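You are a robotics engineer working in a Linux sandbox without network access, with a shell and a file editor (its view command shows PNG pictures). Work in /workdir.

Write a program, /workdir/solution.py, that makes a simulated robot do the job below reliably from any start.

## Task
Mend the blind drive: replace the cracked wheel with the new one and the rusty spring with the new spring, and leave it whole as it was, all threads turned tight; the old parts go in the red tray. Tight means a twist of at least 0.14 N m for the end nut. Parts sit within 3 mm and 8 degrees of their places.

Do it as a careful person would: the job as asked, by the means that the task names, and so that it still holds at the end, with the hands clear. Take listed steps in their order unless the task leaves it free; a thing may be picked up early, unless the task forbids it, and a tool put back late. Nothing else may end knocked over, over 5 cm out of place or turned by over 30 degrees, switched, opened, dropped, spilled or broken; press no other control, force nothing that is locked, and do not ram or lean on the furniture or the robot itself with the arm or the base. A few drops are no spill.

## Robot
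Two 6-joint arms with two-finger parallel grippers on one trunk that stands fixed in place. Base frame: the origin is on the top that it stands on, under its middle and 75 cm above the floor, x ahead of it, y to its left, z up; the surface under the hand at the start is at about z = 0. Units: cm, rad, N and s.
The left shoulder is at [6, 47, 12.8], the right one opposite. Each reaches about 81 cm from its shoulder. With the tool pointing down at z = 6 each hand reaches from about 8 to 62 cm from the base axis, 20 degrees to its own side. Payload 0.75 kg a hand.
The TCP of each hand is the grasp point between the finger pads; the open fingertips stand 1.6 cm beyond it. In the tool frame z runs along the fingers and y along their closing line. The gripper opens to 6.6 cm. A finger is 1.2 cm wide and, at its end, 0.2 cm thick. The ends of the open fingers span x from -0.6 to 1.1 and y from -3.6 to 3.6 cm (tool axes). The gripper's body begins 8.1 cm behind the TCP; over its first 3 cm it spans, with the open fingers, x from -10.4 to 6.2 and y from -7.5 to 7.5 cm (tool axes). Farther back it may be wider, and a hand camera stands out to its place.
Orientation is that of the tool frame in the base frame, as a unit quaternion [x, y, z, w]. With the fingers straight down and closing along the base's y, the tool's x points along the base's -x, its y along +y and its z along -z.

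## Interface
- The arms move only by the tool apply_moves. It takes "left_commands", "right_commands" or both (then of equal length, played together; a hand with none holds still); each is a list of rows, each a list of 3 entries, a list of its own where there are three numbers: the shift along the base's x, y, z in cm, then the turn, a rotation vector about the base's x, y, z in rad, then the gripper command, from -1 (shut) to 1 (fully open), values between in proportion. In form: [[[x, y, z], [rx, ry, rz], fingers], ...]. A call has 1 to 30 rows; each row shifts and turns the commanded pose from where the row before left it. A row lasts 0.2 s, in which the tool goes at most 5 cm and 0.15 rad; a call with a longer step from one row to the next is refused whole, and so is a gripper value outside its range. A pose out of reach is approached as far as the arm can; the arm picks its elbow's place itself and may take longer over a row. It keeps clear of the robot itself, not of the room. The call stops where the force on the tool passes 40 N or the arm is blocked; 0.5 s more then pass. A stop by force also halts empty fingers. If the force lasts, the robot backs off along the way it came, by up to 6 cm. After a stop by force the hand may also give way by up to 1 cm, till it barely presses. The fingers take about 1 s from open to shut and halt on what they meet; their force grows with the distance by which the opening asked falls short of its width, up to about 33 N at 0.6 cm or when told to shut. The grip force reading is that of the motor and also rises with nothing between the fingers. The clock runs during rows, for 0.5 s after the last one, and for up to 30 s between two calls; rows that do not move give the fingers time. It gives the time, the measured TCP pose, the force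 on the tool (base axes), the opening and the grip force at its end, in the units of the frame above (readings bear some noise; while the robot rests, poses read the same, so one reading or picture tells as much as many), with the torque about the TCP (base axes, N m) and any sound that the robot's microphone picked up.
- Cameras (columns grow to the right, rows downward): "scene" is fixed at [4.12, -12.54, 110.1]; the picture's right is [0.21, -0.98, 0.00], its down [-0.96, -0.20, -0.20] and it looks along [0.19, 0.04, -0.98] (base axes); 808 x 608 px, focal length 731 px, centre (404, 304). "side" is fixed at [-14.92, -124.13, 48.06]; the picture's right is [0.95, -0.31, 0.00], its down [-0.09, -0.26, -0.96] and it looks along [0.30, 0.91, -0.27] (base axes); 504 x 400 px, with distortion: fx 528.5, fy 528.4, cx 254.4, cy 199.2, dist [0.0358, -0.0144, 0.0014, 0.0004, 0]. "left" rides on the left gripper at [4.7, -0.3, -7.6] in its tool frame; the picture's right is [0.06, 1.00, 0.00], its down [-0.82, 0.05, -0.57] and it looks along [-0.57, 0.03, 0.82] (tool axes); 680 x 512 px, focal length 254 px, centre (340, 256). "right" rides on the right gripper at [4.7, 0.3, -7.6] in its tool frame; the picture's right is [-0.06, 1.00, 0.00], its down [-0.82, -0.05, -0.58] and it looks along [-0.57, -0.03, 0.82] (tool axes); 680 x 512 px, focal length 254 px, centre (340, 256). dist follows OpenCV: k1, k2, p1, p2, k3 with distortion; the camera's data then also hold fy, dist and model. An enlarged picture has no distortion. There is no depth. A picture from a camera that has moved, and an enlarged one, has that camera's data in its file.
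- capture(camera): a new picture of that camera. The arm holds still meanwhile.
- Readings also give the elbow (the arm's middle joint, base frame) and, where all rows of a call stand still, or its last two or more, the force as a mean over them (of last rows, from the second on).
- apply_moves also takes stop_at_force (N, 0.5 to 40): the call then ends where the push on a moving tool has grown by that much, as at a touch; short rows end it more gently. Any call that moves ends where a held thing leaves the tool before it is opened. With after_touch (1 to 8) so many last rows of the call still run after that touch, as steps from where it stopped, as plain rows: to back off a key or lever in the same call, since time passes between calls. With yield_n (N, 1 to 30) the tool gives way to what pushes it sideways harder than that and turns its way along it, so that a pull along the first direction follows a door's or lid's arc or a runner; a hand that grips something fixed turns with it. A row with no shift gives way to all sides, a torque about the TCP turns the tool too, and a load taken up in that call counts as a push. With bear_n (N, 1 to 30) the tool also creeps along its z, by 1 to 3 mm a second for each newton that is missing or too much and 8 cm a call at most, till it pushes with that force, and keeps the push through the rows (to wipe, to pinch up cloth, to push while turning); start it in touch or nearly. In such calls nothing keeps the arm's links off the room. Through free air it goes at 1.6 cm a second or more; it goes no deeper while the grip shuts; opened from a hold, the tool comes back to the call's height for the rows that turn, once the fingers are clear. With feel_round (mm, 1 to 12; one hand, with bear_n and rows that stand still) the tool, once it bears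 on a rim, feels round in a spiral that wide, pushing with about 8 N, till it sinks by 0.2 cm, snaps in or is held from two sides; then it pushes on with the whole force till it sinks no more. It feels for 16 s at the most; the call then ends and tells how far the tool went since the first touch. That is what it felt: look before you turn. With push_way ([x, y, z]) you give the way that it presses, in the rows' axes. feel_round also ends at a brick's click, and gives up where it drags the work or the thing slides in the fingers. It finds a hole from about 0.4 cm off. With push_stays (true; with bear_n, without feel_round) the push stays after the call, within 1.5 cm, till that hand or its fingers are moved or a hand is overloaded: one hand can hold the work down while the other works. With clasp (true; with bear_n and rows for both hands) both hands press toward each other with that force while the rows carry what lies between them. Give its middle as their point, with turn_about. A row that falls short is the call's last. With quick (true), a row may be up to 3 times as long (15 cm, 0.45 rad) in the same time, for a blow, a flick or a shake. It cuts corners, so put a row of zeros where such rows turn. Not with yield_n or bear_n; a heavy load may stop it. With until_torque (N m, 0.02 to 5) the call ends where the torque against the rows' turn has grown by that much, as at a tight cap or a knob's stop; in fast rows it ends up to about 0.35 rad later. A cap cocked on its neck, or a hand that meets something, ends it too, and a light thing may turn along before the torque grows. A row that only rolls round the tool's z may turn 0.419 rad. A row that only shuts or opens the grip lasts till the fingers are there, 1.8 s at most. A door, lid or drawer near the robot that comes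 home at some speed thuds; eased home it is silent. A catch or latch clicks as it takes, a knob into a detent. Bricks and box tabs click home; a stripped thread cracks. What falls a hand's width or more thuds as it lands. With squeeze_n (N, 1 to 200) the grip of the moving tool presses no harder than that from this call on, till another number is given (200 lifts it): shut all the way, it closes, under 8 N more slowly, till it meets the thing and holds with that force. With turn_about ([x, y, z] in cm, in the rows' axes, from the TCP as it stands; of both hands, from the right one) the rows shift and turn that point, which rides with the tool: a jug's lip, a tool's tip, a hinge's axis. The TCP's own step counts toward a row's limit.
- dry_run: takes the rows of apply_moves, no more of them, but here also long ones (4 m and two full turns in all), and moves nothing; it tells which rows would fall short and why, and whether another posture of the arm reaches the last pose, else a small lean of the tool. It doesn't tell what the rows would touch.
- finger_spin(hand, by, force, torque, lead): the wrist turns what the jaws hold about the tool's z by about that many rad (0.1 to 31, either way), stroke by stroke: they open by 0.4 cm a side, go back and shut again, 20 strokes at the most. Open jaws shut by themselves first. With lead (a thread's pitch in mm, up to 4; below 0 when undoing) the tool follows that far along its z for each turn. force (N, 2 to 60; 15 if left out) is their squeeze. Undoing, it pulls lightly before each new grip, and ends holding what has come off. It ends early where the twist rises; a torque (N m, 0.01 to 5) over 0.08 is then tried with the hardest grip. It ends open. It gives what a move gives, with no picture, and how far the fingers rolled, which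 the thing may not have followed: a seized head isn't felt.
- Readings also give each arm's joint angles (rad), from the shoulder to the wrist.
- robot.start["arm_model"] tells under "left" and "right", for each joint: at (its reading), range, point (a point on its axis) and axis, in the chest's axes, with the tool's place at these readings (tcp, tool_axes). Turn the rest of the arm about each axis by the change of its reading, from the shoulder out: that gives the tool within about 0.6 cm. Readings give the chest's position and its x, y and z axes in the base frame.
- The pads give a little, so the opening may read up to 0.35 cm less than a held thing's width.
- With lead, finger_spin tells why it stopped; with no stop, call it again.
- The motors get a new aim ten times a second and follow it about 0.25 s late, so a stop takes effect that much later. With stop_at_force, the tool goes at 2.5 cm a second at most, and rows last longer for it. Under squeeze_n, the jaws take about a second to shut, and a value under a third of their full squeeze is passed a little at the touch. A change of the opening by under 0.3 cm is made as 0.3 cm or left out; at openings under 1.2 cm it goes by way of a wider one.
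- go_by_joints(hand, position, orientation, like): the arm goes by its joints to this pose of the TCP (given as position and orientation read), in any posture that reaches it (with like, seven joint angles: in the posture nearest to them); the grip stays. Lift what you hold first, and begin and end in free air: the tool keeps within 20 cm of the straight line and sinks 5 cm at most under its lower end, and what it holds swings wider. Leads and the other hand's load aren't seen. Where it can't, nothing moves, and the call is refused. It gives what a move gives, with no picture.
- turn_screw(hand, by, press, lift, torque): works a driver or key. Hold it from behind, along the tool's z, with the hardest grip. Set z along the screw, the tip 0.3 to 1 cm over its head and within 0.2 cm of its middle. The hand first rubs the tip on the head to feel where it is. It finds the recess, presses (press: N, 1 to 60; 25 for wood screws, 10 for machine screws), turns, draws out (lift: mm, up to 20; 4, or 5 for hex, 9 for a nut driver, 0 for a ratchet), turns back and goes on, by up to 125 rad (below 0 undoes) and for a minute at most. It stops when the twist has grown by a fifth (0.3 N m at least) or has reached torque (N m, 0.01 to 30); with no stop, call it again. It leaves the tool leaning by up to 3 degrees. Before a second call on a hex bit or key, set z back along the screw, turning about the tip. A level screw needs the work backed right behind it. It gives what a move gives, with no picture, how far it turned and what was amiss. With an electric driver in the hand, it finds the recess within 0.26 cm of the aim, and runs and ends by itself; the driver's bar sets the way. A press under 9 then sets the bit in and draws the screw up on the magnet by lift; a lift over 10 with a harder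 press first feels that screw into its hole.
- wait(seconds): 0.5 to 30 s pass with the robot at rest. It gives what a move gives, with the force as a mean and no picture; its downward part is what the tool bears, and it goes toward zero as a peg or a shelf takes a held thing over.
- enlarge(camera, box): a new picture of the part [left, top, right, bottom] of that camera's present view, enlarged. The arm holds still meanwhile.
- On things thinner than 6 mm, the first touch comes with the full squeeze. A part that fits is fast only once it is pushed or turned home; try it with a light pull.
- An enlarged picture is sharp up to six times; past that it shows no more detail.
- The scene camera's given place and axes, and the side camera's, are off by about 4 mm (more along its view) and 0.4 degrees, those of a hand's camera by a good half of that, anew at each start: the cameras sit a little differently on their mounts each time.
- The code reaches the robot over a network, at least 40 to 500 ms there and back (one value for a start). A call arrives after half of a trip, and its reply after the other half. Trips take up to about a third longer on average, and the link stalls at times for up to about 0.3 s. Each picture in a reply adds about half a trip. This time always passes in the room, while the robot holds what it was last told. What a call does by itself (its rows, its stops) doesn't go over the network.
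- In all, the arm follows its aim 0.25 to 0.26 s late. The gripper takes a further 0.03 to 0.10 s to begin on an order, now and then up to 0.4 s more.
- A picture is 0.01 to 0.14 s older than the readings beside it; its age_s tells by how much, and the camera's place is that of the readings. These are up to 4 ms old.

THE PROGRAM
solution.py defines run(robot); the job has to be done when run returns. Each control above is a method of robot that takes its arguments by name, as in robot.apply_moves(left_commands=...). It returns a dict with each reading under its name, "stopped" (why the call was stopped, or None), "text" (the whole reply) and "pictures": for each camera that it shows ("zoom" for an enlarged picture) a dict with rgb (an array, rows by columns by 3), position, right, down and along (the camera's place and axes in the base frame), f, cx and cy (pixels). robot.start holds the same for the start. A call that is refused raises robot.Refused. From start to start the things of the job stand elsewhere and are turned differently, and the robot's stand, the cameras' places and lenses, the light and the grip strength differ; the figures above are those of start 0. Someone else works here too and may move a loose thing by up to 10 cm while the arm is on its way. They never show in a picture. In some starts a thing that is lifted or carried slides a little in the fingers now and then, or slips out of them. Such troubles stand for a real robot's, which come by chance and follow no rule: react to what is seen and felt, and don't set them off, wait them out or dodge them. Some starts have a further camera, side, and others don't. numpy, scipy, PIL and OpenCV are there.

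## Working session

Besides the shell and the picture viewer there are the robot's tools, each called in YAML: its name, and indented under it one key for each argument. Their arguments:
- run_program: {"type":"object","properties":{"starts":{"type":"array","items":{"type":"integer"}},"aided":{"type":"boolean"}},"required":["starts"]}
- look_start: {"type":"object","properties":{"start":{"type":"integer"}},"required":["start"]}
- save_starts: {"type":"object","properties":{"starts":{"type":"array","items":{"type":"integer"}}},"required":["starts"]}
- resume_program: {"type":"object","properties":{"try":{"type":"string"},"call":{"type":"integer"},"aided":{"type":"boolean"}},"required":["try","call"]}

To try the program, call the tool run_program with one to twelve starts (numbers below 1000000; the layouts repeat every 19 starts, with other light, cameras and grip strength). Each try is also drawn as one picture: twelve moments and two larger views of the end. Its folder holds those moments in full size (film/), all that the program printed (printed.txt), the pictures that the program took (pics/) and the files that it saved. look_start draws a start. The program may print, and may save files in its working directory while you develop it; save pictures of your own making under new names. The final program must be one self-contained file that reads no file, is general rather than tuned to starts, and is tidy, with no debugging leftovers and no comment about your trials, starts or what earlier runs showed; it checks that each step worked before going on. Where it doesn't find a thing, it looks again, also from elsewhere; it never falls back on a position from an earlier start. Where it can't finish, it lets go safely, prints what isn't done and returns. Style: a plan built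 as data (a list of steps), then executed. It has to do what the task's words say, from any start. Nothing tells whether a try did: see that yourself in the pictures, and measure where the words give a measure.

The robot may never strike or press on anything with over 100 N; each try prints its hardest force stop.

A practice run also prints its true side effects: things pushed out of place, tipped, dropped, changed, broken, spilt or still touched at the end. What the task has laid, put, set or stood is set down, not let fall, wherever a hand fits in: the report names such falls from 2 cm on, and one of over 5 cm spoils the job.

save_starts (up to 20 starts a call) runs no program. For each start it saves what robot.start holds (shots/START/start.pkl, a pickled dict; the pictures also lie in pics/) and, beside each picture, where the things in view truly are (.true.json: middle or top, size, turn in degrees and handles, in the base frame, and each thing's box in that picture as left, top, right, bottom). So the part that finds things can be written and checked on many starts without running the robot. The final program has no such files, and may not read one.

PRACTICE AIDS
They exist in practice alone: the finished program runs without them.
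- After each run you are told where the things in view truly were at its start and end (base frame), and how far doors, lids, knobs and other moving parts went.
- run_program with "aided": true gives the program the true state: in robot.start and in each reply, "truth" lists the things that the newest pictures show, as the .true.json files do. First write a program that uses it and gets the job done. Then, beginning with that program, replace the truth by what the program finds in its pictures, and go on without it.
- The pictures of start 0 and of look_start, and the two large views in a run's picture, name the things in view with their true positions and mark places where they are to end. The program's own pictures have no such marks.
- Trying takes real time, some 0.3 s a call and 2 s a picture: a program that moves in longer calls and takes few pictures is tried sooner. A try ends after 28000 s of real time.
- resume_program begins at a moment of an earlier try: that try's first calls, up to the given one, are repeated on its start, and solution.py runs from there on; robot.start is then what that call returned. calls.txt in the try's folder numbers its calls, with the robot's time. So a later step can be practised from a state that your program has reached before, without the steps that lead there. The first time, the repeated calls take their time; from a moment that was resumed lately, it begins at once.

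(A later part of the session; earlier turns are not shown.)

run_program:
  starts: [244,284,306,101,122,144,264,327]
  aided: true

```text
start 244: the program ran to its end; ended at 787 s after 524 calls; force stops 0; side effects: bd wheel old is still touched; picture: runs/020_start244/film.png
truly, at the start (base frame, cm): blind bracket block middle [37.0, 15.9, 5.8], turned -96.0 degrees; chain guard middle [37.0, 15.9, 3.9], turned -96.0 degrees; new wheel middle [24.3, 24.0, 1.9], turned 27.0 degrees; new spring middle [32.7, 6.0, 1.5], turned -171.0 degrees; tube adapter middle [37.0, 15.9, 6.5], turned -96.0 degrees; brass collar middle [37.0, 15.9, 8.7], turned -96.0 degrees; end nut middle [37.0, 15.9, 10.0], turned -96.0 degrees; cracked wheel middle [37.0, 15.9, 4.7], turned -96.0 degrees; red tray top [17.5, -27.5, 1.0], turned -95.0 degrees; square bowl middle [44.8, 50.3, 17.1], turned -74.0 degrees; green work board middle [27.1, -0.3, 0.3], turned -95.0 degrees; wire rack middle [49.4, 57.9, 8.6], turned -86.0 degrees; square bowl middle [43.4, 63.3, 17.2], turned -92.0 degrees; square bowl middle [53.0, 63.6, 17.1], turned -77.0 degrees; blind drive leaflet middle [57.0, 2.2, 13.3], turned -89.0 degrees; red tray middle [17.5, -27.5, 1.7], turned -95.0 degrees
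truly, at the end (base frame, cm): blind bracket block middle [37.0, 15.8, 5.8], turned -96.0 degrees; chain guard middle [37.1, 15.8, 5.8], turned -3.0 degrees; new wheel middle [24.3, 24.0, 1.9], turned 27.0 degrees; new spring middle [32.8, 6.0, 1.5], turned -171.0 degrees; tube adapter middle [18.3, 13.5, 2.4], turned -120.0 degrees; brass collar middle [18.3, 19.9, 1.1], turned -119.0 degrees; end nut middle [24.8, 15.9, 1.3], turned 168.0 degrees; cracked wheel middle [37.1, 15.8, 6.6], turned -3.0 degrees; rusty spring middle [20.6, 29.8, 1.5], turned -86.0 degrees; red tray top [17.5, -27.5, 1.0], turned -95.0 degrees; green work board middle [27.1, -0.3, 0.3], turned -95.0 degrees; blind drive leaflet middle [57.0, 2.2, 13.3], turned -89.0 degrees; red tray middle [17.5, -27.5, 1.7], turned -95.0 degrees; square bowl middle [51.6, -46.9, 2.2], turned -58.0 degrees; square bowl middle [44.8, 50.3, 17.1], turned -74.0 degrees; wire rack middle [49.4, 57.9, 8.6], turned -86.0 degrees
0, 15.9, 6.6] 59.0 0 F [0.2, -0.7, -3.2]
[365 562s] RES arm CLING rel 0 g [37.0, 15.9, 5.2] 98.0 10 w [37.0, 15.9, 6.5] 98.0 1 F [-0.4, -1.0, -3.8]
[369 569s] RES shake free rel 1 g [37.0, 15.9, 3.9] 98.0 0 w [37.0, 15.9, 6.5] 99.0 1 F [1.6, -0.7, -2.0]
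[378 580s] RES arm CLING rel 0 g [37.1, 15.9, 5.8] 60.0 0 w [37.1, 15.8, 6.6] 60.0 0 F [1.1, -1.0, -2.6]
[383 586s] RES tiltroll CLING rel 0 g [37.0, 15.8, 5.6] 61.0 2 w [37.0, 15.9, 6.5] 61.0 2 F [4.2, -4.3, -2.3]
[392 603s]    bridge width 4.16 [ 0.09  0.07 -0.09]
[398 611s]    grip sank 0.05 [1.5, -0.5, 6.1]
[400 613s] RES bridge free rel 0 g [37.1, 15.8, 3.9] 61.0 0 w [37.0, 15.9, 6.6] 61.0 0 F [1.0, 0.5, -1.4]
[410 625s] RES arm CLING rel 0 g [37.0, 15.9, 5.9] 26.0 0 w [37.0, 15.9, 6.7] 26.0 0 F [2.5, -0.8, -4.2]
[412 631s] RES cone CLING rel 0 g [37.0, 15.9, 5.4] 29.0 2 w [37.0, 15.9, 6.3] 29.0 2 F [2.4, -0.7, -5.7]
[414 635s] RES tiltlift CLING rel 0 g [37.1, 15.9, 5.7] 30.0 2 w [37.0, 15.9, 6.6] 30.0 2 F [1.8, -1.3, -6.0]
[418 641s] RES shake CLING rel 0 g [37.1, 15.9, 5.7] 30.0 1 w [37.0, 15.8, 6.5] 30.0 1 F [2.3, -1.9, -3.4]
[421 646s] RES sidelift CLING rel 0 g [37.1, 15.9, 5.4] 29.0 9 w [37.0, 15.9, 6.6] 29.0 1 F [0.1, -1.4, -3.3]
[431 664s]    bridge width 4.21 [-0.02 -0.14 -0.05]
[437 672s]    grip sank 0.05 [1.5, -2.7, 0.5]
[439 674s] RES bridge free rel -1 g [37.0, 15.8, 3.9] 28.0 0 w [37.0, 15.9, 6.6] 27.0 0 F [1.6, -1.5, -3.1]
[448 685s] RES arm CLING rel 0 g [37.0, 15.9, 5.7] 67.0 0 w [37.0, 15.9, 6.5] 67.0 0 F [0.5, -1.2, -2.9]
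[453 691s] RES tiltroll CLING rel 0 g [37.0, 15.9, 5.7] 67.0 2 w [37.0, 15.9, 6.6] 67.0 2 F [-2.9, 2.6, -1.3]
[456 698s] RES cone free rel 2 g [37.0, 15.9, 3.9] 72.0 0 w [37.0, 15.9, 6.5] 74.0 2 F [0.3, 0.3, -3.3]
[465 709s] RES arm CLING rel 0 g [37.0, 15.9, 5.6] 35.0 0 w [37.0, 15.9, 6.4] 35.0 0 F [1.0, -0.9, -3.9]
[473 720s]    grip sank -0.11 [-0.5, 0.5, 0.1]
[476 727s] RES regrip free rel -1 g [37.0, 15.9, 3.9] 35.0 0 w [37.0, 15.9, 6.5] 34.0 0 F [1.1, -0.8, -3.1]
[485 738s] RES arm free rel 0 g [37.0, 15.9, 3.9] 74.0 0 w [37.0, 15.9, 6.5] 74.0 0 F [0.1, -0.7, -2.5]
[494 749s] RES arm CLING rel 0 g [37.0, 15.9, 5.1] 36.0 10 w [37.0, 15.9, 6.4] 36.0 0 F [2.2, -0.4, -3.5]
[504 762s]    guard width 5.49
[512 773s]    grip sank -0.08 [1.9, -0.3, -0.5]
[514 775s] RES pushguard free rel 0 g [37.0, 15.8, 3.9] 36.0 0 w [37.1, 15.8, 6.6] 36.0 0 F [0.2, -0.5, -1.7]
[524 787s] RES arm CLING rel 0 g [37.0, 15.8, 5.8] -3.0 0 w [37.1, 15.8, 6.6] -3.0 0 F [-0.1, 0.2, -2.7]

start 284: the program ran to its end; ended at 766 s after 523 calls; force stops 0; side effects: bd wheel old is still touched; picture: runs/020_start284/film.png
truly, at the start (base frame, cm): blind bracket block middle [28.3, 4.1, 5.8], turned -75.0 degrees; chain guard middle [28.3, 4.1, 3.9], turned -75.0 degrees; new wheel middle [17.6, 27.4, 1.8], turned -15.0 degrees; new spring middle [38.2, 9.1, 1.5], turned -161.0 degrees; tube adapter middle [28.3, 4.1, 6.5], turned -75.0 degrees; brass collar middle [28.3, 4.1, 8.8], turned -75.0 degrees; end nut middle [28.3, 4.1, 10.0], turned -75.0 degrees; cracked wheel middle [28.3, 4.1, 4.7], turned -75.0 degrees; red tray top [25.9, -20.4, 1.0], turned -90.0 degrees; green work board middle [33.1, 7.6, 0.3], turned -90.0 degrees; red tray middle [25.9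, -20.4, 1.7], turned -90.0 degrees; blind drive leaflet middle [62.2, 7.3, 13.3], turned -90.0 degrees
truly, at the end (base frame, cm): blind bracket block middle [28.4, 4.0, 5.8], turned -75.0 degrees; chain guard middle [28.3, 4.0, 5.6], turned 65.0 degrees; new wheel middle [17.5, 27.3, 1.8], turned -16.0 degrees; new spring middle [38.2, 9.0, 1.5], turned -161.0 degrees; tube adapter middle [37.3, 15.8, 2.4], turned -64.0 degrees; brass collar middle [22.8, 20.6, 1.1], turned -64.0 degrees; end nut middle [29.7, 23.2, 1.3], turned -177.0 degrees; cracked wheel middle [28.3, 4.0, 6.5], turned 65.0 degrees; rusty spring middle [14.7, 21.3, 0.9], turned -96.0 degrees; red tray top [25.9, -20.4, 1.0], turned -90.0 degrees; green work board middle [33.1, 7.5, 0.3], turned -90.0 degrees; red tray middle [25.9, -20.4, 1.7], turned -90.0 degrees; blind drive leaflet middle [62.2, 7.3, 13.3], turned -90.0 degrees; square bowl middle [59.1, -38.7, 2.2], turned -117.0 degrees
-32.0 2 F [3.4, -8.3, -2.5]
[355 533s] RES arm CLING rel 0 g [28.3, 4.0, 5.6] -23.0 0 w [28.3, 4.0, 6.5] 7.0 0 F [-1.5, 0.1, -3.2]
[364 550s]    bridge width 4.13 [ 0.03 -0.12 -0.04]
[370 558s]    grip sank 0.14 [0.3, 0.2, 2.7]
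[372 560s] RES bridge free rel -1 g [28.3, 4.1, 3.9] -22.0 0 w [28.3, 4.1, 6.4] 7.0 1 F [-1.2, -0.2, -3.1]
[381 570s] RES arm CLING rel 0 g [28.3, 4.1, 5.4] 15.0 1 w [28.3, 4.1, 6.3] 45.0 1 F [-1.6, 2.2, -4.6]
[383 576s] RES cone CLING rel 0 g [28.3, 4.1, 5.6] 12.0 2 w [28.3, 4.1, 6.5] 42.0 2 F [-1.0, 1.9, -4.5]
[385 581s] RES tiltlift CLING rel 0 g [28.3, 4.0, 5.7] 11.0 1 w [28.3, 4.0, 6.6] 41.0 1 F [-3.2, 4.8, -1.2]
[388 585s] RES sidelift CLING rel 0 g [28.3, 4.1, 5.4] 11.0 1 w [28.3, 4.1, 6.3] 41.0 1 F [-0.4, -0.5, -3.9]
[398 603s]    bridge width 4.19 [-0.05  0.06 -0.09]
[404 611s]    grip sank 0.04 [-0.5, -0.1, 4.6]
[406 613s] RES bridge free rel 0 g [28.3, 4.1, 3.9] 10.0 0 w [28.3, 4.1, 6.5] 40.0 0 F [0.5, -1.3, -2.5]
[415 623s] RES arm free rel 0 g [28.3, 4.0, 3.9] 45.0 0 w [28.3, 4.0, 6.5] 75.0 0 F [0.2, 0.3, -3.2]
[424 634s] RES arm CLING rel 0 g [28.3, 4.0, 5.8] 5.0 1 w [28.3, 4.0, 6.6] 35.0 0 F [0.4, -0.7, -2.8]
[429 640s] RES sideroll free rel 0 g [28.3, 4.0, 3.9] 5.0 0 w [28.3, 4.0, 6.6] 35.0 0 F [-0.6, -0.4, -1.8]
[439 651s] RES arm CLING rel 0 g [28.3, 4.0, 5.7] 42.0 0 w [28.3, 4.0, 6.5] 72.0 0 F [-0.3, -0.8, -3.4]
[443 657s] RES shake CLING rel 0 g [28.3, 4.0, 5.7] 42.0 0 w [28.3, 4.0, 6.5] 72.0 0 F [-0.1, -0.2, -4.8]
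[448 664s] RES tiltroll free rel -10 g [28.4, 4.0, 3.9] 51.0 0 w [28.3, 4.0, 6.3] 71.0 2 F [-3.5, 5.1, -2.4]
[457 674s] RES arm CLING rel 0 g [28.4, 4.0, 5.7] 31.0 1 w [28.4, 4.0, 6.5] 31.0 1 F [-0.5, -0.7, -2.5]
[465 684s]    grip sank -0.16 [0.1, 0.2, -0.5]
[468 692s] RES regrip free rel 0 g [28.3, 4.0, 3.9] 30.0 0 w [28.3, 4.0, 6.6] 30.0 0 F [0.1, -0.8, -3.3]
[478 702s] RES arm CLING rel 0 g [28.3, 4.0, 5.7] 69.0 0 w [28.4, 3.9, 6.6] 69.0 0 F [0.0, -0.4, -3.2]
[484 712s]    grip sank -0.07 [-1.1, 1.1, -0.6]
[487 719s] RES letfall free rel 0 g [28.3, 4.0, 3.9] 64.0 0 w [28.3, 4.0, 6.7] 64.0 0 F [0.0, -1.2, -2.9]
[496 730s] RES arm CLING rel 0 g [28.3, 3.9, 5.9] 102.0 0 w [28.3, 3.9, 6.8] 102.0 0 F [1.3, 0.1, -2.4]
[506 744s]    guard width 5.63
[512 753s]    grip sank 0.18 [-0.8, 0.5, 0.4]
[514 755s] RES pushguard free rel 1 g [28.4, 4.0, 3.9] 103.0 0 w [28.4, 4.0, 6.6] 104.0 0 F [-0.1, -0.5, -2.4]
[523 766s] RES arm CLING rel 0 g [28.3, 4.0, 5.6] 65.0 0 w [28.3, 4.0, 6.5] 65.0 0 F [1.1, -0.8, -3.6]

start 306: the program ran to its end; ended at 754 s after 545 calls; force stops 0; side effects: none; picture: runs/020_start306/film.png
truly, at the start (base frame, cm): blind bracket block middle [35.8, 11.5, 5.8], turned -60.0 degrees; chain guard middle [35.8, 11.5, 3.9], turned -60.0 degrees; new wheel middle [24.5, 36.4, 1.9], turned -25.0 degrees; new spring middle [37.1, 25.7, 1.5], turned 153.0 degrees; tube adapter middle [35.8, 11.5, 6.5], turned -60.0 degrees; brass collar middle [35.8, 11.5, 8.7], turned -60.0 degrees; end nut middle [35.8, 11.5, 10.0], turned -60.0 degrees; cracked wheel middle [35.8, 11.5, 4.7], turned -60.0 degrees; red tray top [24.4, -17.3, 1.0], turned -93.0 degrees; green work board middle [33.1, 10.2, 0.3], turned -93.0 degrees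; red tray middle [24.4, -17.3, 1.7], turned -93.0 degrees; square bowl middle [52.4, 59.6, 17.1], turned -63.0 degrees; blind drive leaflet middle [62.3, 10.6, 13.3], turned -91.0 degrees; square bowl middle [48.6, 72.1, 17.2], turned -81.0 degrees; wire rack middle [55.5, 67.9, 8.6], turned -75.0 degrees
truly, at the end (base frame, cm): blind bracket block middle [35.8, 11.4, 5.8], turned -60.0 degrees; chain guard middle [35.7, 11.5, 3.9], turned -122.0 degrees; new wheel middle [24.6, 36.4, 1.9], turned -25.0 degrees; new spring middle [37.1, 25.6, 1.5], turned 153.0 degrees; tube adapter middle [14.4, 28.0, 1.8], turned -92.0 degrees; brass collar middle [23.6, 13.0, 1.1], turned -150.0 degrees; end nut middle [23.5, 19.3, 1.3], turned -138.0 degrees; cracked wheel middle [30.2, 25.1, 1.9], turned -173.0 degrees; rusty spring middle [15.0, 20.6, 0.9], turned -94.0 degrees; red tray top [24.4, -17.4, 1.0], turned -94.0 degrees; green work board middle [33.1, 10.1, 0.3], turned -94.0 degrees; blind drive leaflet middle [62.3, 10.6, 13.3], turned -91.0 degrees; red tray middle [24.4, -17.4, 1.7], turned -94.0 degrees; square bowl middle [59.1, -34.7, 2.2], turned -58.0 degrees
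g [35.7, 11.5, 3.9] -122.0 0 w [35.8, 11.4, 6.9] -79.0 1 F [-1.2, 2.5, -3.5]
[379 546s] RES arm free rel 4 g [35.7, 11.5, 3.9] -122.0 0 w [35.8, 11.4, 6.8] -118.0 1 F [-1.8, 1.6, -2.9]
[386 554s] RES arm free rel 14 g [35.7, 11.5, 3.9] -122.0 0 w [35.8, 11.4, 6.9] -78.0 1 F [-0.5, 0.9, -3.1]
[393 562s] RES arm free rel 5 g [35.7, 11.5, 3.9] -122.0 0 w [35.8, 11.5, 6.9] -117.0 0 F [0.1, 0.3, -2.6]
[400 571s] RES arm free rel 14 g [35.7, 11.5, 3.9] -122.0 0 w [35.8, 11.4, 6.9] -78.0 1 F [0.3, 1.0, -4.0]
[407 580s] RES arm free rel 5 g [35.8, 11.5, 3.9] -122.0 0 w [35.8, 11.4, 6.6] -117.0 1 F [-2.7, 0.7, -4.0]
[414 588s] RES arm free rel -14 g [35.8, 11.5, 3.9] -122.0 0 w [35.8, 11.4, 6.7] -76.0 0 F [-0.7, 2.5, -3.1]
[421 597s] RES arm free rel 7 g [35.8, 11.5, 3.9] -122.0 0 w [35.8, 11.4, 6.9] -115.0 0 F [0.5, 0.6, -2.0]
[428 605s] RES arm free rel -13 g [35.8, 11.5, 3.9] -122.0 0 w [35.8, 11.4, 6.9] -75.0 1 F [-2.0, 1.1, -2.4]
[435 614s] RES arm free rel 8 g [35.8, 11.5, 3.9] -122.0 0 w [35.7, 11.4, 7.0] -114.0 0 F [-0.1, -0.7, -2.9]
[442 623s] RES arm free rel -11 g [35.8, 11.5, 3.9] -122.0 0 w [35.8, 11.4, 7.0] -73.0 1 F [-0.2, -0.8, -2.2]
[449 631s] RES arm free rel 10 g [35.8, 11.5, 3.9] -122.0 0 w [35.8, 11.4, 6.9] -112.0 1 F [-2.0, 1.8, -3.7]
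[456 640s] RES arm free rel -9 g [35.8, 11.5, 3.9] -122.0 0 w [35.8, 11.4, 6.9] -71.0 1 F [-0.1, -0.8, -3.5]
[463 648s] RES arm free rel 12 g [35.8, 11.5, 3.9] -122.0 0 w [35.8, 11.4, 7.0] -110.0 0 F [-1.4, 1.2, -2.2]
[470 657s] RES arm free rel -7 g [35.8, 11.5, 3.9] -122.0 0 w [35.8, 11.5, 6.8] -69.0 0 F [0.6, 0.9, -2.9]
[477 665s] RES arm free rel 14 g [35.8, 11.5, 3.9] -122.0 0 w [35.8, 11.4, 7.1] -108.0 0 F [-0.1, 0.2, -3.3]
[484 674s] RES arm free rel -5 g [35.8, 11.5, 3.9] -122.0 0 w [35.8, 11.4, 7.0] -67.0 0 F [0.6, 0.1, -2.9]
[491 682s] RES arm free rel -14 g [35.7, 11.5, 3.9] -122.0 0 w [35.8, 11.4, 6.9] -106.0 0 F [-0.7, 1.2, -2.6]
[498 691s] RES arm free rel -3 g [35.7, 11.5, 3.9] -122.0 0 w [35.8, 11.4, 7.1] -65.0 0 F [0.4, 0.3, -2.2]
[505 699s] RES arm free rel -12 g [35.7, 11.5, 3.9] -122.0 0 w [35.8, 11.4, 7.0] -104.0 0 F [-0.2, 1.2, -2.4]
[512 708s] RES arm free rel -1 g [35.7, 11.5, 3.9] -122.0 0 w [35.8, 11.4, 6.9] -63.0 0 F [-0.2, 0.3, -3.0]
[519 716s] RES arm free rel -10 g [35.7, 11.5, 3.9] -122.0 0 w [35.7, 11.4, 7.0] -102.0 0 F [-1.1, 0.6, -3.9]
[526 725s] RES arm free rel 1 g [35.7, 11.5, 3.9] -122.0 0 w [35.8, 11.4, 7.0] -61.0 0 F [-1.5, 0.5, -2.8]
[530 731s] cracked wheel hand -> table

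start 101: the program ran to its end; ended at 756 s after 521 calls; force stops 0; side effects: bd wheel old is still touched; picture: runs/020_start101/film.png
truly, at the start (base frame, cm): blind bracket block middle [31.1, 6.7, 5.8], turned -71.0 degrees; chain guard middle [31.1, 6.7, 3.9], turned -71.0 degrees; new wheel middle [24.1, 29.0, 1.9], turned 69.0 degrees; new spring middle [36.2, 25.8, 1.5], turned 60.0 degrees; tube adapter middle [31.1, 6.7, 6.5], turned -71.0 degrees; brass collar middle [31.1, 6.7, 8.7], turned -71.0 degrees; end nut middle [31.1, 6.7, 10.0], turned -71.0 degrees; cracked wheel middle [31.1, 6.7, 4.7], turned -71.0 degrees; red tray top [27.5, -23.8, 1.0], turned -86.0 degrees; green work board middle [32.6, 4.6, 0.3], turned -86.0 degrees; red tray middle [27.5, -23.8, 1.7], turned -86.0 degrees; blind drive leaflet middle [61.9, 2.7, 13.3], turned -90.0 degrees; square bowl middle [43.5, 59.5, 17.1], turned -85.0 degrees
truly, at the end (base frame, cm): blind bracket block middle [31.2, 6.5, 5.8], turned -71.0 degrees; chain guard middle [31.2, 6.5, 5.7], turned -159.0 degrees; new wheel middle [24.1, 28.9, 1.9], turned 69.0 degrees; new spring middle [36.2, 25.7, 1.5], turned 60.0 degrees; tube adapter middle [29.3, 20.3, 2.4], turned -90.0 degrees; brass collar middle [19.4, 24.3, 1.1], turned -60.0 degrees; end nut middle [21.6, 17.1, 1.3], turned -168.0 degrees; cracked wheel middle [31.2, 6.5, 6.5], turned -159.0 degrees; rusty spring middle [11.4, 28.7, 0.9], turned -90.0 degrees; red tray top [27.5, -23.9, 1.0], turned -86.0 degrees; green work board middle [32.6, 4.5, 0.3], turned -86.0 degrees; red tray middle [27.5, -23.9, 1.7], turned -86.0 degrees; blind drive leaflet middle [61.9, 2.7, 13.3], turned -90.0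 degrees; square bowl middle [60.5, -45.2, 2.2], turned -52.0 degrees
.1, -2.7]
[344 515s]    guard width 5.55
[350 524s]    grip sank 0.13 [0.9, -0.3, 3.9]
[352 526s] RES pushguard free rel 0 g [31.2, 6.6, 3.9] -124.0 0 w [31.2, 6.6, 6.6] -124.0 0 F [-0.2, 0.4, -2.6]
[362 537s] RES arm CLING rel 0 g [31.2, 6.6, 5.7] -84.0 1 w [31.2, 6.6, 6.6] -84.0 1 F [-1.3, -0.1, -3.2]
[372 554s]    bridge width 4.1 [-0.08  0.07 -0.15]
[378 562s]    grip sank 0.14 [0.1, -1.0, 3.0]
[380 564s] RES bridge CLING rel 0 g [31.2, 6.6, 5.6] -84.0 0 w [31.2, 6.6, 6.5] -84.0 0 F [-0.4, -0.7, -3.8]
[382 568s] RES tiltlift CLING rel 0 g [31.2, 6.6, 5.4] -85.0 1 w [31.2, 6.6, 6.3] -85.0 1 F [3.3, -4.2, -1.6]
[390 579s]    grip sank -0.06 [0.4, 0.0, 0.3]
[393 586s] RES regrip free rel 0 g [31.2, 6.6, 3.9] -85.0 0 w [31.2, 6.6, 6.5] -85.0 0 F [-0.7, -0.4, -4.0]
[403 598s] RES arm free rel 0 g [31.2, 6.6, 3.9] -46.0 0 w [31.2, 6.5, 6.5] -46.0 0 F [0.5, -1.0, -3.4]
[412 608s] RES arm free rel 0 g [31.2, 6.5, 3.9] -85.0 0 w [31.3, 6.6, 6.6] -85.0 0 F [-0.3, -0.7, -2.8]
[421 618s] RES arm free rel 0 g [31.3, 6.5, 3.9] -45.0 0 w [31.2, 6.6, 6.7] -45.0 0 F [0.0, -1.5, -2.6]
[430 629s] RES arm CLING rel -1 g [31.3, 6.5, 5.7] -84.0 0 w [31.2, 6.5, 6.6] -85.0 0 F [0.5, -0.4, -3.9]
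[435 635s] RES tiltroll CLING rel 0 g [31.3, 6.5, 5.5] -84.0 2 w [31.2, 6.5, 6.4] -84.0 1 F [3.4, -6.0, -2.2]
[437 641s] RES cone CLING rel 0 g [31.2, 6.6, 5.9] -84.0 1 w [31.2, 6.5, 6.8] -84.0 1 F [-0.3, 2.4, -4.2]
[439 647s] RES cone CLING rel 0 g [31.2, 6.6, 5.6] -83.0 1 w [31.2, 6.6, 6.5] -83.0 1 F [0.7, 0.3, -4.8]
[445 653s] RES sideroll CLING rel 0 g [31.2, 6.5, 5.7] -83.0 1 w [31.2, 6.5, 6.5] -83.0 1 F [0.1, -0.2, -1.8]
[453 664s]    grip sank -0.02 [0.7, -0.9, 0.6]
[456 671s] RES regrip free rel 0 g [31.2, 6.5, 3.9] -83.0 0 w [31.2, 6.5, 6.3] -83.0 0 F [-0.4, 0.5, -2.4]
[465 681s] RES arm CLING rel 0 g [31.2, 6.5, 5.5] -123.0 0 w [31.2, 6.5, 6.3] -123.0 0 F [-1.1, 1.0, -2.4]
[477 701s]    bridge width 4.12 [-0.03  0.05 -0.06]
[484 710s]    grip sank 0.04 [-0.3, 0.5, 1.7]
[486 712s] RES bridge free rel 3 g [31.2, 6.5, 3.9] -123.0 0 w [31.2, 6.5, 6.4] -120.0 0 F [-0.4, -1.2, -3.0]
[496 723s] RES arm CLING rel 0 g [31.2, 6.5, 5.5] -158.0 0 w [31.2, 6.5, 6.4] -158.0 0 F [0.5, 0.4, -3.7]
[500 729s] RES shake CLING rel 0 g [31.2, 6.5, 5.5] -158.0 0 w [31.2, 6.5, 6.4] -158.0 0 F [0.9, -0.5, -3.4]
[510 742s]    guard width 5.63
[519 754s]    grip sank -0.02 [-2.0, 4.0, 0.4]
[521 756s] RES pushguard CLING rel 0 g [31.2, 6.5, 5.7] -159.0 0 w [31.2, 6.5, 6.5] -159.0 0 F [0.8, -0.3, -2.1]

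start 122: the program ran to its end; ended at 797 s after 537 calls; force stops 0; side effects: bd wheel old is still touched; picture: runs/020_start122/film.png
truly, at the start (base frame, cm): blind bracket block middle [28.1, 5.5, 5.8], turned -66.0 degrees; chain guard middle [28.1, 5.5, 3.9], turned -66.0 degrees; new wheel middle [23.0, 31.0, 1.9], turned -165.0 degrees; new spring middle [37.0, 26.3, 1.5], turned 28.0 degrees; tube adapter middle [28.1, 5.5, 6.5], turned -66.0 degrees; brass collar middle [28.1, 5.5, 8.7], turned -66.0 degrees; end nut middle [28.1, 5.5, 10.0], turned -66.0 degrees; cracked wheel middle [28.1, 5.5, 4.7], turned -66.0 degrees; red tray top [27.2, -20.1, 1.0], turned -88.0 degrees; red tray middle [27.2, -20.1, 1.7], turned -88.0 degrees; green work board middle [33.1, 8.1, 0.3], turned -88.0 degrees; blind drive leaflet middle [61.6, 15.1, 13.3], turned -88.0 degrees; square bowl middle [57.1, -40.5, 2.2], turned -84.0 degrees
truly, at the end (base frame, cm): blind bracket block middle [28.0, 5.5, 5.8], turned -66.0 degrees; chain guard middle [28.0, 5.5, 5.6], turned -81.0 degrees; new wheel middle [23.0, 30.9, 1.9], turned -165.0 degrees; new spring middle [37.0, 26.2, 1.5], turned 28.0 degrees; tube adapter middle [13.6, 21.7, 1.8], turned -90.0 degrees; brass collar middle [22.5, 15.4, 1.1], turned 125.0 degrees; end nut middle [13.7, 27.9, 0.7], turned -144.0 degrees; cracked wheel middle [28.0, 5.5, 6.4], turned -111.0 degrees; rusty spring middle [37.7, 13.7, 1.5], turned -3.0 degrees; red tray top [27.2, -20.2, 1.0], turned -88.0 degrees; green work board middle [33.2, 8.1, 0.3], turned -88.0 degrees; red tray middle [27.2, -20.2, 1.7], turned -88.0 degrees; blind drive leaflet middle [61.6, 15.1, 13.3], turned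 -88.0 degrees; square bowl middle [57.1, -40.5, 2.2], turned -84.0 degrees
[369 564s]    grip sank -0.17 [0.0, 0.9, -0.2]
[372 571s] RES letfall free rel 1 g [28.0, 5.5, 3.9] -82.0 0 w [28.0, 5.6, 6.6] -111.0 0 F [-1.1, -0.4, -2.8]
[381 582s] RES arm CLING rel -1 g [28.0, 5.6, 5.5] -41.0 7 w [28.0, 5.6, 6.7] -72.0 0 F [-0.9, 0.3, -4.3]
[391 597s]    guard width 5.58
[397 605s]    grip sank 0.07 [-2.1, -0.9, 3.1]
[399 607s] RES pushguard CLING rel 0 g [28.0, 5.6, 5.7] -42.0 0 w [28.0, 5.6, 6.6] -72.0 0 F [0.8, -1.9, -2.5]
[407 618s]    grip sank -0.04 [-0.3, 1.6, 0.5]
[410 626s] RES regrip free rel -1 g [28.0, 5.6, 3.9] -42.0 0 w [28.0, 5.6, 6.6] -73.0 0 F [2.0, -2.7, -3.2]
[420 637s] RES arm CLING rel 0 g [28.0, 5.6, 5.8] -82.0 0 w [28.0, 5.6, 6.7] -112.0 0 F [0.7, -1.5, -4.1]
[424 643s] RES shake CLING rel 0 g [28.0, 5.6, 5.7] -83.0 0 w [28.0, 5.6, 6.6] -113.0 0 F [0.3, -1.8, -4.0]
[426 650s] RES cone CLING rel 0 g [28.0, 5.6, 5.9] -89.0 1 w [28.0, 5.5, 6.7] -119.0 1 F [1.8, -3.3, -1.6]
[431 656s] RES sideroll CLING rel 0 g [28.0, 5.6, 5.7] -89.0 1 w [28.0, 5.6, 6.5] -119.0 1 F [2.0, -0.6, -3.8]
[437 663s] RES tiltroll CLING rel 0 g [28.0, 5.6, 5.6] -89.0 1 w [28.0, 5.6, 6.5] -119.0 1 F [-1.2, 2.3, -2.5]
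[447 681s]    bridge width 4.19 [ 0.09 -0.06 -0.17]
[453 689s]    grip sank 0.14 [0.2, 0.3, 0.8]
[455 691s] RES bridge free rel 1 g [28.0, 5.6, 3.9] -91.0 0 w [27.9, 5.6, 6.5] -120.0 0 F [1.2, -0.3, -2.9]
[464 702s] RES arm free rel 0 g [28.0, 5.6, 3.9] -51.0 0 w [28.0, 5.5, 6.5] -81.0 0 F [0.3, 0.0, -2.8]
[473 713s] RES arm free rel 0 g [28.0, 5.6, 3.9] -90.0 0 w [28.0, 5.6, 6.6] -120.0 0 F [1.0, -0.8, -3.3]
[482 724s] RES arm free rel 0 g [28.0, 5.5, 3.9] -50.0 0 w [28.0, 5.5, 6.6] -80.0 0 F [2.0, -0.7, -1.8]
[491 735s] RES arm free rel 0 g [28.0, 5.5, 3.9] -83.0 0 w [28.0, 5.5, 6.6] -113.0 0 F [-0.6, 0.7, -1.9]
[500 746s] RES arm free rel 0 g [28.0, 5.5, 3.9] -44.0 0 w [28.0, 5.5, 6.6] -74.0 0 F [0.9, -1.9, -2.4]
[509 756s] RES arm CLING rel 0 g [28.0, 5.5, 5.7] -83.0 0 w [28.0, 5.5, 6.6] -113.0 0 F [0.8, -2.5, -3.1]
[511 760s] RES tiltlift CLING rel 0 g [28.0, 5.5, 5.7] -83.0 2 w [28.0, 5.5, 6.6] -113.0 2 F [-1.6, 4.8, -1.8]
[517 767s] RES tiltroll CLING rel 0 g [28.0, 5.5, 5.6] -82.0 2 w [28.0, 5.5, 6.4] -112.0 1 F [2.8, -5.4, -1.9]
[519 773s] RES cone CLING rel 0 g [28.0, 5.5, 5.8] -81.0 2 w [28.0, 5.5, 6.6] -111.0 2 F [-1.0, 1.3, -5.3]
[528 786s]    guard width 5.46
[534 794s]    grip sank 0.10 [-2.4, 2.2, 0.4]
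[536 796s] RES pushguard CLING rel 0 g [28.0, 5.5, 5.6] -81.0 0 w [28.0, 5.5, 6.4] -111.0 1 F [-0.4, 0.0, -2.8]

start 144: the program ran to its end; ended at 858 s after 521 calls; force stops 0; side effects: bd wheel old is still touched; picture: runs/020_start144/film.png
truly, at the start (base frame, cm): blind bracket block middle [38.2, 8.9, 5.8], turned -112.0 degrees; chain guard middle [38.2, 8.9, 3.9], turned -112.0 degrees; new wheel middle [18.2, 20.6, 1.8], turned -99.0 degrees; new spring middle [34.3, 20.2, 1.5], turned 105.0 degrees; tube adapter middle [38.2, 8.9, 6.5], turned -112.0 degrees; brass collar middle [38.2, 8.9, 8.8], turned -112.0 degrees; end nut middle [38.2, 8.9, 10.0], turned -112.0 degrees; cracked wheel middle [38.2, 8.9, 4.7], turned -112.0 degrees; red tray top [27.7, -22.9, 1.0], turned -89.0 degrees; red tray middle [27.7, -22.9, 1.7], turned -89.0 degrees; green work board middle [34.0, 5.2, 0.3], turned -89.0 degrees; blind drive leaflet middle [61.8, 5.0, 13.3], turned -90.0 degrees
truly, at the end (base frame, cm): blind bracket block middle [38.3, 8.8, 5.8], turned -112.0 degrees; chain guard middle [38.3, 8.8, 5.6], turned 141.0 degrees; new wheel middle [18.1, 20.6, 1.8], turned -100.0 degrees; new spring middle [34.4, 20.2, 1.5], turned 105.0 degrees; tube adapter middle [32.3, 28.8, 2.4], turned -90.0 degrees; brass collar middle [27.8, 22.0, 1.1], turned -120.0 degrees; end nut middle [27.4, 13.9, 1.3], turned 24.0 degrees; cracked wheel middle [38.3, 8.8, 6.5], turned 111.0 degrees; rusty spring middle [25.9, 34.5, 1.5], turned -90.0 degrees; red tray top [27.7, -23.0, 1.0], turned -89.0 degrees; green work board middle [34.0, 5.2, 0.3], turned -89.0 degrees; blind drive leaflet middle [61.8, 5.0, 13.3], turned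 -90.0 degrees; red tray middle [27.7, -23.0, 1.7], turned -89.0 degrees; square bowl middle [59.3, -41.7, 2.2], turned -71.0 degrees
rel 0 g [38.3, 8.9, 5.5] 132.0 2 w [38.3, 8.9, 6.4] 132.0 2 F [5.4, -5.6, -1.7]
[348 591s] RES sideroll CLING rel 0 g [38.3, 8.9, 5.6] 133.0 1 w [38.3, 8.9, 6.5] 133.0 1 F [1.7, -1.9, -4.3]
[356 605s]    grip sank -0.19 [-1.4, -0.4, -0.3]
[359 612s] RES regrip free rel 0 g [38.3, 8.9, 3.9] 133.0 0 w [38.3, 8.8, 6.6] 133.0 0 F [0.2, -0.5, -2.5]
[369 625s] RES arm free rel -1 g [38.3, 8.9, 3.9] 173.0 0 w [38.3, 8.8, 6.7] 172.0 0 F [0.4, -1.4, -1.9]
[378 637s] RES arm free rel 0 g [38.3, 8.9, 3.9] 137.0 0 w [38.3, 8.8, 7.0] 137.0 1 F [-0.4, 0.3, -2.9]
[386 648s] RES arm free rel 0 g [38.3, 8.9, 3.9] 102.0 0 w [38.3, 8.8, 6.9] 102.0 1 F [1.1, -0.2, -2.9]
[394 660s] RES arm CLING rel 0 g [38.3, 8.9, 5.9] 142.0 0 w [38.3, 8.9, 6.7] 142.0 0 F [2.6, -1.6, -3.3]
[399 667s] RES tiltroll free rel 2 g [38.3, 8.8, 3.9] 141.0 0 w [38.3, 8.8, 6.8] 143.0 2 F [-1.7, 2.5, 0.7]
[407 678s] RES arm free rel 0 g [38.3, 8.8, 4.0] 104.0 0 w [38.3, 8.9, 6.8] 104.0 0 F [2.5, -0.3, -2.3]
[415 689s] RES arm free rel -1 g [38.3, 8.9, 3.9] 145.0 0 w [38.3, 8.9, 6.8] 144.0 0 F [0.2, -0.3, -3.3]
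[423 701s] RES arm CLING rel 0 g [38.3, 8.9, 5.9] 134.0 0 w [38.3, 8.8, 6.7] 104.0 0 F [0.9, -2.1, -2.3]
[433 717s]    guard width 5.59
[440 728s]    grip sank -0.21 [0.7, -0.8, -0.5]
[442 730s] RES pushguard free rel 0 g [38.3, 8.8, 3.9] 135.0 0 w [38.3, 8.9, 6.6] 105.0 1 F [0.5, -0.3, -2.8]
[451 743s] RES arm CLING rel 0 g [38.3, 8.9, 5.9] 175.0 0 w [38.3, 8.9, 6.7] 145.0 0 F [1.0, -0.8, -2.7]
[455 750s] RES shake CLING rel 0 g [38.3, 8.8, 5.9] 175.0 0 w [38.3, 8.8, 6.8] 145.0 0 F [1.5, -2.5, -1.5]
[462 761s]    grip sank -0.07 [1.9, -2.3, -0.1]
[465 768s] RES letfall free rel 0 g [38.3, 8.8, 3.9] 175.0 0 w [38.3, 8.8, 6.6] 145.0 0 F [0.8, 0.2, -2.5]
[474 781s] RES arm CLING rel 0 g [38.3, 8.8, 5.9] 136.0 0 w [38.3, 8.8, 6.7] 106.0 0 F [0.3, 1.4, -2.9]
[476 788s] RES cone CLING rel 0 g [38.3, 8.8, 5.5] 136.0 1 w [38.3, 8.8, 6.4] 106.0 1 F [2.5, -1.9, -4.7]
[482 799s]    grip sank -0.04 [-1.5, 2.1, 1.0]
[485 806s] RES letfall free rel 0 g [38.3, 8.8, 3.9] 135.0 0 w [38.3, 8.8, 6.8] 105.0 0 F [0.5, 0.0, -3.1]
[495 819s] RES arm free rel 0 g [38.3, 8.8, 3.9] 101.0 0 w [38.3, 8.8, 6.8] 71.0 0 F [0.8, 0.2, -2.4]
[503 830s] RES arm CLING rel 0 g [38.2, 8.8, 5.6] 141.0 9 w [38.3, 8.8, 6.8] 111.0 0 F [0.6, -1.1, -3.7]
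[513 845s]    guard width 5.48
[519 856s]    grip sank 0.10 [-0.2, 1.2, 2.8]
[521 858s] RES pushguard CLING rel 0 g [38.3, 8.8, 5.6] 141.0 0 w [38.3, 8.8, 6.5] 111.0 0 F [0.8, 0.1, -3.3]

start 264: the program ran to its end; ended at 866 s after 523 calls; force stops 0; side effects: bd wheel old is still touched; picture: runs/020_start264/film.png
truly, at the start (base frame, cm): blind bracket block middle [26.6, 8.3, 5.8], turned -94.0 degrees; chain guard middle [26.6, 8.3, 3.9], turned -94.0 degrees; new wheel middle [21.7, 24.6, 1.9], turned 158.0 degrees; new spring middle [32.1, 26.1, 1.5], turned 166.0 degrees; tube adapter middle [26.6, 8.3, 6.5], turned -94.0 degrees; brass collar middle [26.6, 8.3, 8.7], turned -94.0 degrees; end nut middle [26.6, 8.3, 10.0], turned -94.0 degrees; cracked wheel middle [26.6, 8.3, 4.7], turned -94.0 degrees; red tray top [27.3, -23.8, 1.0], turned -89.0 degrees; green work board middle [34.1, 4.3, 0.3], turned -89.0 degrees; red tray middle [27.3, -23.8, 1.7], turned -89.0 degrees; square bowl middle [48.9, 60.7, 17.1], turned -76.0 degrees; blind drive leaflet middle [61.6, -0.9, 13.3], turned -89.0 degrees; wire rack middle [53.8, 68.1, 8.6], turned -88.0 degrees
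truly, at the end (base frame, cm): blind bracket block middle [26.5, 8.5, 5.8], turned -94.0 degrees; chain guard middle [26.5, 8.5, 5.8], turned 122.0 degrees; new wheel middle [21.8, 24.6, 1.9], turned 158.0 degrees; new spring middle [32.1, 26.1, 1.5], turned 166.0 degrees; tube adapter middle [37.5, 19.4, 2.4], turned -88.0 degrees; brass collar middle [13.9, 20.5, 0.5], turned -118.0 degrees; end nut middle [13.7, 28.0, 0.7], turned -148.0 degrees; cracked wheel middle [26.5, 8.5, 6.7], turned 152.0 degrees; rusty spring middle [37.5, 10.2, 1.5], turned -31.0 degrees; red tray top [27.3, -23.8, 1.0], turned -89.0 degrees; green work board middle [34.1, 4.3, 0.3], turned -89.0 degrees; red tray middle [27.3, -23.8, 1.7], turned -89.0 degrees; square bowl middle [55.6, -40.5, 2.2], turned -79.0 degrees; blind drive leaflet middle [61.6, -0.9, 13.3], turned -89.0 degrees
6.3] -175.0 1 F [1.6, -0.7, -3.8]
[350 593s]    guard width 5.54
[356 602s]    grip sank 0.16 [-1.1, 0.9, 0.9]
[358 604s] RES pushguard free rel 0 g [26.5, 8.5, 3.9] -175.0 0 w [26.5, 8.5, 6.6] -175.0 0 F [-0.2, -1.0, -1.8]
[367 617s] RES arm CLING rel 0 g [26.5, 8.5, 5.7] -165.0 1 w [26.5, 8.5, 6.6] -135.0 1 F [0.2, 0.5, -2.8]
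[369 622s] RES sidelift CLING rel 0 g [26.5, 8.5, 5.8] -165.0 0 w [26.5, 8.5, 6.7] -135.0 0 F [-0.7, 0.8, -2.8]
[377 636s]    grip sank -0.09 [-0.1, -3.5, 0.9]
[380 643s] RES regrip free rel 1 g [26.5, 8.5, 3.9] -168.0 0 w [26.5, 8.5, 6.7] -137.0 0 F [-0.7, -0.8, -2.6]
[390 656s] RES arm CLING rel 0 g [26.5, 8.4, 5.8] 154.0 0 w [26.5, 8.4, 6.7] -176.0 0 F [0.8, -0.7, -2.6]
[400 676s]    bridge width 4.18 [-0.05 -0.1  -0.19]
[407 686s]    grip sank 0.10 [-0.9, 0.6, -0.6]
[409 688s] RES bridge free rel 0 g [26.5, 8.4, 3.9] 152.0 0 w [26.5, 8.5, 6.6] -178.0 0 F [-0.5, -1.3, -3.5]
[418 701s] RES arm free rel 1 g [26.5, 8.4, 3.9] -169.0 0 w [26.5, 8.5, 6.6] -138.0 0 F [0.4, -2.2, -2.9]
[427 713s] RES arm CLING rel 0 g [26.5, 8.5, 5.8] 153.0 0 w [26.5, 8.5, 6.6] -177.0 0 F [2.0, -1.5, -3.5]
[432 720s] RES tiltroll CLING rel 0 g [26.5, 8.5, 5.7] 154.0 2 w [26.5, 8.5, 6.5] -176.0 2 F [-1.1, 3.0, -1.6]
[438 731s]    grip sank -0.09 [-0.6, -1.6, -0.4]
[441 738s] RES letfall free rel -1 g [26.5, 8.5, 3.9] 155.0 0 w [26.5, 8.5, 6.7] -176.0 0 F [0.7, -0.6, -2.8]
[451 751s] RES arm free rel 0 g [26.5, 8.5, 3.9] -166.0 0 w [26.5, 8.5, 6.8] -136.0 1 F [0.0, 0.1, -2.4]
[460 763s] RES arm free rel 1 g [26.5, 8.5, 3.9] 156.0 0 w [26.5, 8.5, 6.8] -173.0 0 F [-0.5, -0.8, -3.0]
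[469 776s] RES arm CLING rel 0 g [26.5, 8.5, 5.9] 118.0 0 w [26.5, 8.5, 6.8] 148.0 0 F [-0.9, 0.4, -2.5]
[473 783s] RES shake CLING rel 0 g [26.5, 8.4, 6.0] 119.0 0 w [26.5, 8.4, 6.9] 149.0 0 F [-0.3, -0.1, -2.4]
[475 788s] RES tiltlift CLING rel 0 g [26.5, 8.5, 5.8] 119.0 2 w [26.5, 8.5, 6.7] 149.0 2 F [3.6, -4.2, -2.1]
[485 808s]    bridge width 4.19 [-0.01  0.07 -0.15]
[491 817s]    grip sank 0.14 [1.9, -2.3, 2.6]
[493 819s] RES bridge free rel 0 g [26.5, 8.5, 3.9] 120.0 0 w [26.5, 8.5, 6.6] 150.0 0 F [0.4, -1.1, -2.4]
[503 832s] RES arm CLING rel 0 g [26.5, 8.5, 5.8] 160.0 0 w [26.5, 8.5, 6.7] -170.0 0 F [1.1, -0.9, -2.6]
[511 846s]    grip sank -0.11 [0.3, -0.3, 0.5]
[514 853s] RES regrip free rel 1 g [26.5, 8.4, 3.9] 160.0 0 w [26.5, 8.4, 6.7] -169.0 0 F [0.4, -0.3, -3.1]
[523 866s] RES arm CLING rel 0 g [26.5, 8.5, 5.8] 122.0 0 w [26.5, 8.5, 6.7] 152.0 0 F [0.5, 0.1, -2.8]

start 327: the program ran to its end; ended at 913 s after 544 calls; force stops 0; side effects: none; picture: runs/020_start327/film.png
truly, at the start (base frame, cm): blind bracket block middle [25.7, -6.5, 5.8], turned -108.0 degrees; chain guard middle [25.7, -6.5, 3.9], turned -108.0 degrees; new wheel middle [24.4, 24.1, 1.9], turned -180.0 degrees; new spring middle [31.4, 22.8, 1.5], turned -137.0 degrees; tube adapter middle [25.7, -6.5, 6.5], turned -108.0 degrees; brass collar middle [25.7, -6.5, 8.7], turned -108.0 degrees; end nut middle [25.7, -6.5, 10.0], turned -108.0 degrees; cracked wheel middle [25.7, -6.5, 4.7], turned -108.0 degrees; red tray top [24.1, -24.5, 1.0], turned -93.0 degrees; green work board middle [32.6, 3.1, 0.3], turned -93.0 degrees; red tray middle [24.1, -24.5, 1.7], turned -93.0 degrees; blind drive leaflet middle [61.4, 9.5, 13.3], turned -91.0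 degrees; square bowl middle [55.6, -43.4, 2.2], turned -99.0 degrees
truly, at the end (base frame, cm): blind bracket block middle [25.6, -6.6, 5.8], turned -108.0 degrees; chain guard middle [25.7, -6.5, 3.9], turned -100.0 degrees; new wheel middle [24.4, 24.1, 1.9], turned -180.0 degrees; new spring middle [31.4, 22.8, 1.5], turned -137.0 degrees; tube adapter middle [35.7, -20.0, 2.4], turned -116.0 degrees; brass collar middle [35.9, -11.8, 1.1], turned -176.0 degrees; end nut middle [35.9, -37.8, 0.7], turned 131.0 degrees; cracked wheel middle [37.5, -4.8, 1.9], turned -111.0 degrees; rusty spring middle [37.3, -27.5, 1.5], turned -116.0 degrees; red tray top [24.1, -24.4, 1.0], turned -93.0 degrees; red tray middle [24.1, -24.4, 1.7], turned -93.0 degrees; green work board middle [32.6, 3.1, 0.3], turned -93.0 degrees; square bowl middle [51.3, 59.7, 17.1], turned -72.0 degrees; square bowl middle [49.5, 72.6, 17.2], turned -90.0 degrees; wire rack middle [55.6, 67.4, 8.6], turned -84.0 degrees; blind drive leaflet middle [61.4, 9.5, 13.3], turned -91.0 degrees
lift CLING rel 0 g [25.6, -6.6, 5.7] -114.0 1 w [25.6, -6.6, 6.5] -144.0 1 F [0.7, 0.5, -3.8]
[372 637s]    grip sank -0.22 [-0.4, -0.6, 0.0]
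[375 644s] RES regrip free rel -1 g [25.6, -6.6, 3.9] -114.0 0 w [25.6, -6.6, 6.7] -145.0 0 F [0.4, 0.2, -2.8]
[385 657s] RES arm CLING rel 0 g [25.6, -6.6, 5.8] -76.0 0 w [25.6, -6.6, 6.7] -106.0 0 F [1.4, 0.7, -3.3]
[395 673s]    guard width 5.63
[401 682s]    grip sank 0.05 [0.0, 2.5, 3.6]
[403 684s] RES pushguard CLING rel 0 g [25.7, -6.6, 5.8] -76.0 0 w [25.7, -6.6, 6.6] -106.0 0 F [-0.1, 1.1, -2.7]
[405 691s] RES cone CLING rel 0 g [25.6, -6.6, 5.7] -71.0 1 w [25.6, -6.6, 6.5] -101.0 1 F [0.4, 0.2, -3.2]
[407 697s] RES cone CLING rel 0 g [25.6, -6.6, 5.6] -65.0 2 w [25.6, -6.6, 6.4] -95.0 2 F [0.4, 1.4, -4.6]
[416 710s]    grip sank -0.13 [-0.7, -1.2, 0.5]
[419 717s] RES regrip CLING rel 0 g [25.6, -6.6, 5.2] -65.0 10 w [25.6, -6.6, 6.5] -95.0 0 F [1.5, 1.2, -3.8]
[421 722s] RES sidelift free rel 0 g [25.6, -6.6, 3.9] -65.0 0 w [25.6, -6.6, 6.5] -95.0 0 F [-0.5, -4.0, -2.3]
[430 734s] RES arm free rel 0 g [25.6, -6.6, 3.9] -25.0 0 w [25.6, -6.6, 6.6] -55.0 0 F [-0.5, 0.9, -2.1]
[439 746s] RES arm free rel 0 g [25.6, -6.6, 3.9] -65.0 0 w [25.6, -6.6, 6.7] -95.0 0 F [-0.4, 0.6, -2.9]
[448 758s] RES arm CLING rel 0 g [25.6, -6.6, 5.4] -26.0 10 w [25.6, -6.6, 6.6] -56.0 0 F [0.2, 1.1, -4.0]
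[450 763s] RES tiltlift free rel 0 g [25.7, -6.5, 3.9] -26.0 0 w [25.6, -6.6, 6.7] -56.0 2 F [-2.2, -3.8, -0.2]
[460 776s] RES arm CLING rel 0 g [25.7, -6.6, 5.8] -65.0 0 w [25.7, -6.6, 6.6] -95.0 0 F [0.9, 0.5, -3.5]
[466 786s]    grip sank -0.20 [-0.4, 0.4, 0.4]
[469 793s] RES letfall free rel 0 g [25.7, -6.5, 3.9] -65.0 0 w [25.7, -6.5, 6.6] -95.0 0 F [-0.9, -0.4, -2.9]
[478 805s] RES arm CLING rel 0 g [25.7, -6.5, 5.7] -103.0 0 w [25.7, -6.5, 6.6] -133.0 0 F [-0.9, 0.3, -2.0]
[488 821s]    guard width 5.6
[494 832s]    grip sank 0.17 [2.2, 1.6, 4.7]
[496 834s] RES pushguard CLING rel 0 g [25.6, -6.6, 5.7] -103.0 0 w [25.6, -6.6, 6.5] -133.0 0 F [0.1, 0.3, -2.6]
[501 841s] RES tiltroll CLING rel 0 g [25.7, -6.5, 5.6] -102.0 2 w [25.6, -6.6, 6.4] -132.0 1 F [3.2, 6.5, -3.0]
[506 848s] RES shake CLING rel 0 g [25.6, -6.6, 5.7] -101.0 1 w [25.6, -6.6, 6.5] -131.0 1 F [-0.7, 0.2, -3.4]
[516 867s]    bridge width 4.16 [ 0.09  0.1  -0.15]
[522 875s]    grip sank 0.12 [0.4, -0.6, 1.1]
[524 878s] RES bridge free rel 0 g [25.6, -6.5, 3.9] -100.0 0 w [25.7, -6.6, 6.6] -130.0 0 F [-0.7, 1.6, -3.0]
[529 886s] cracked wheel hand -> table
```

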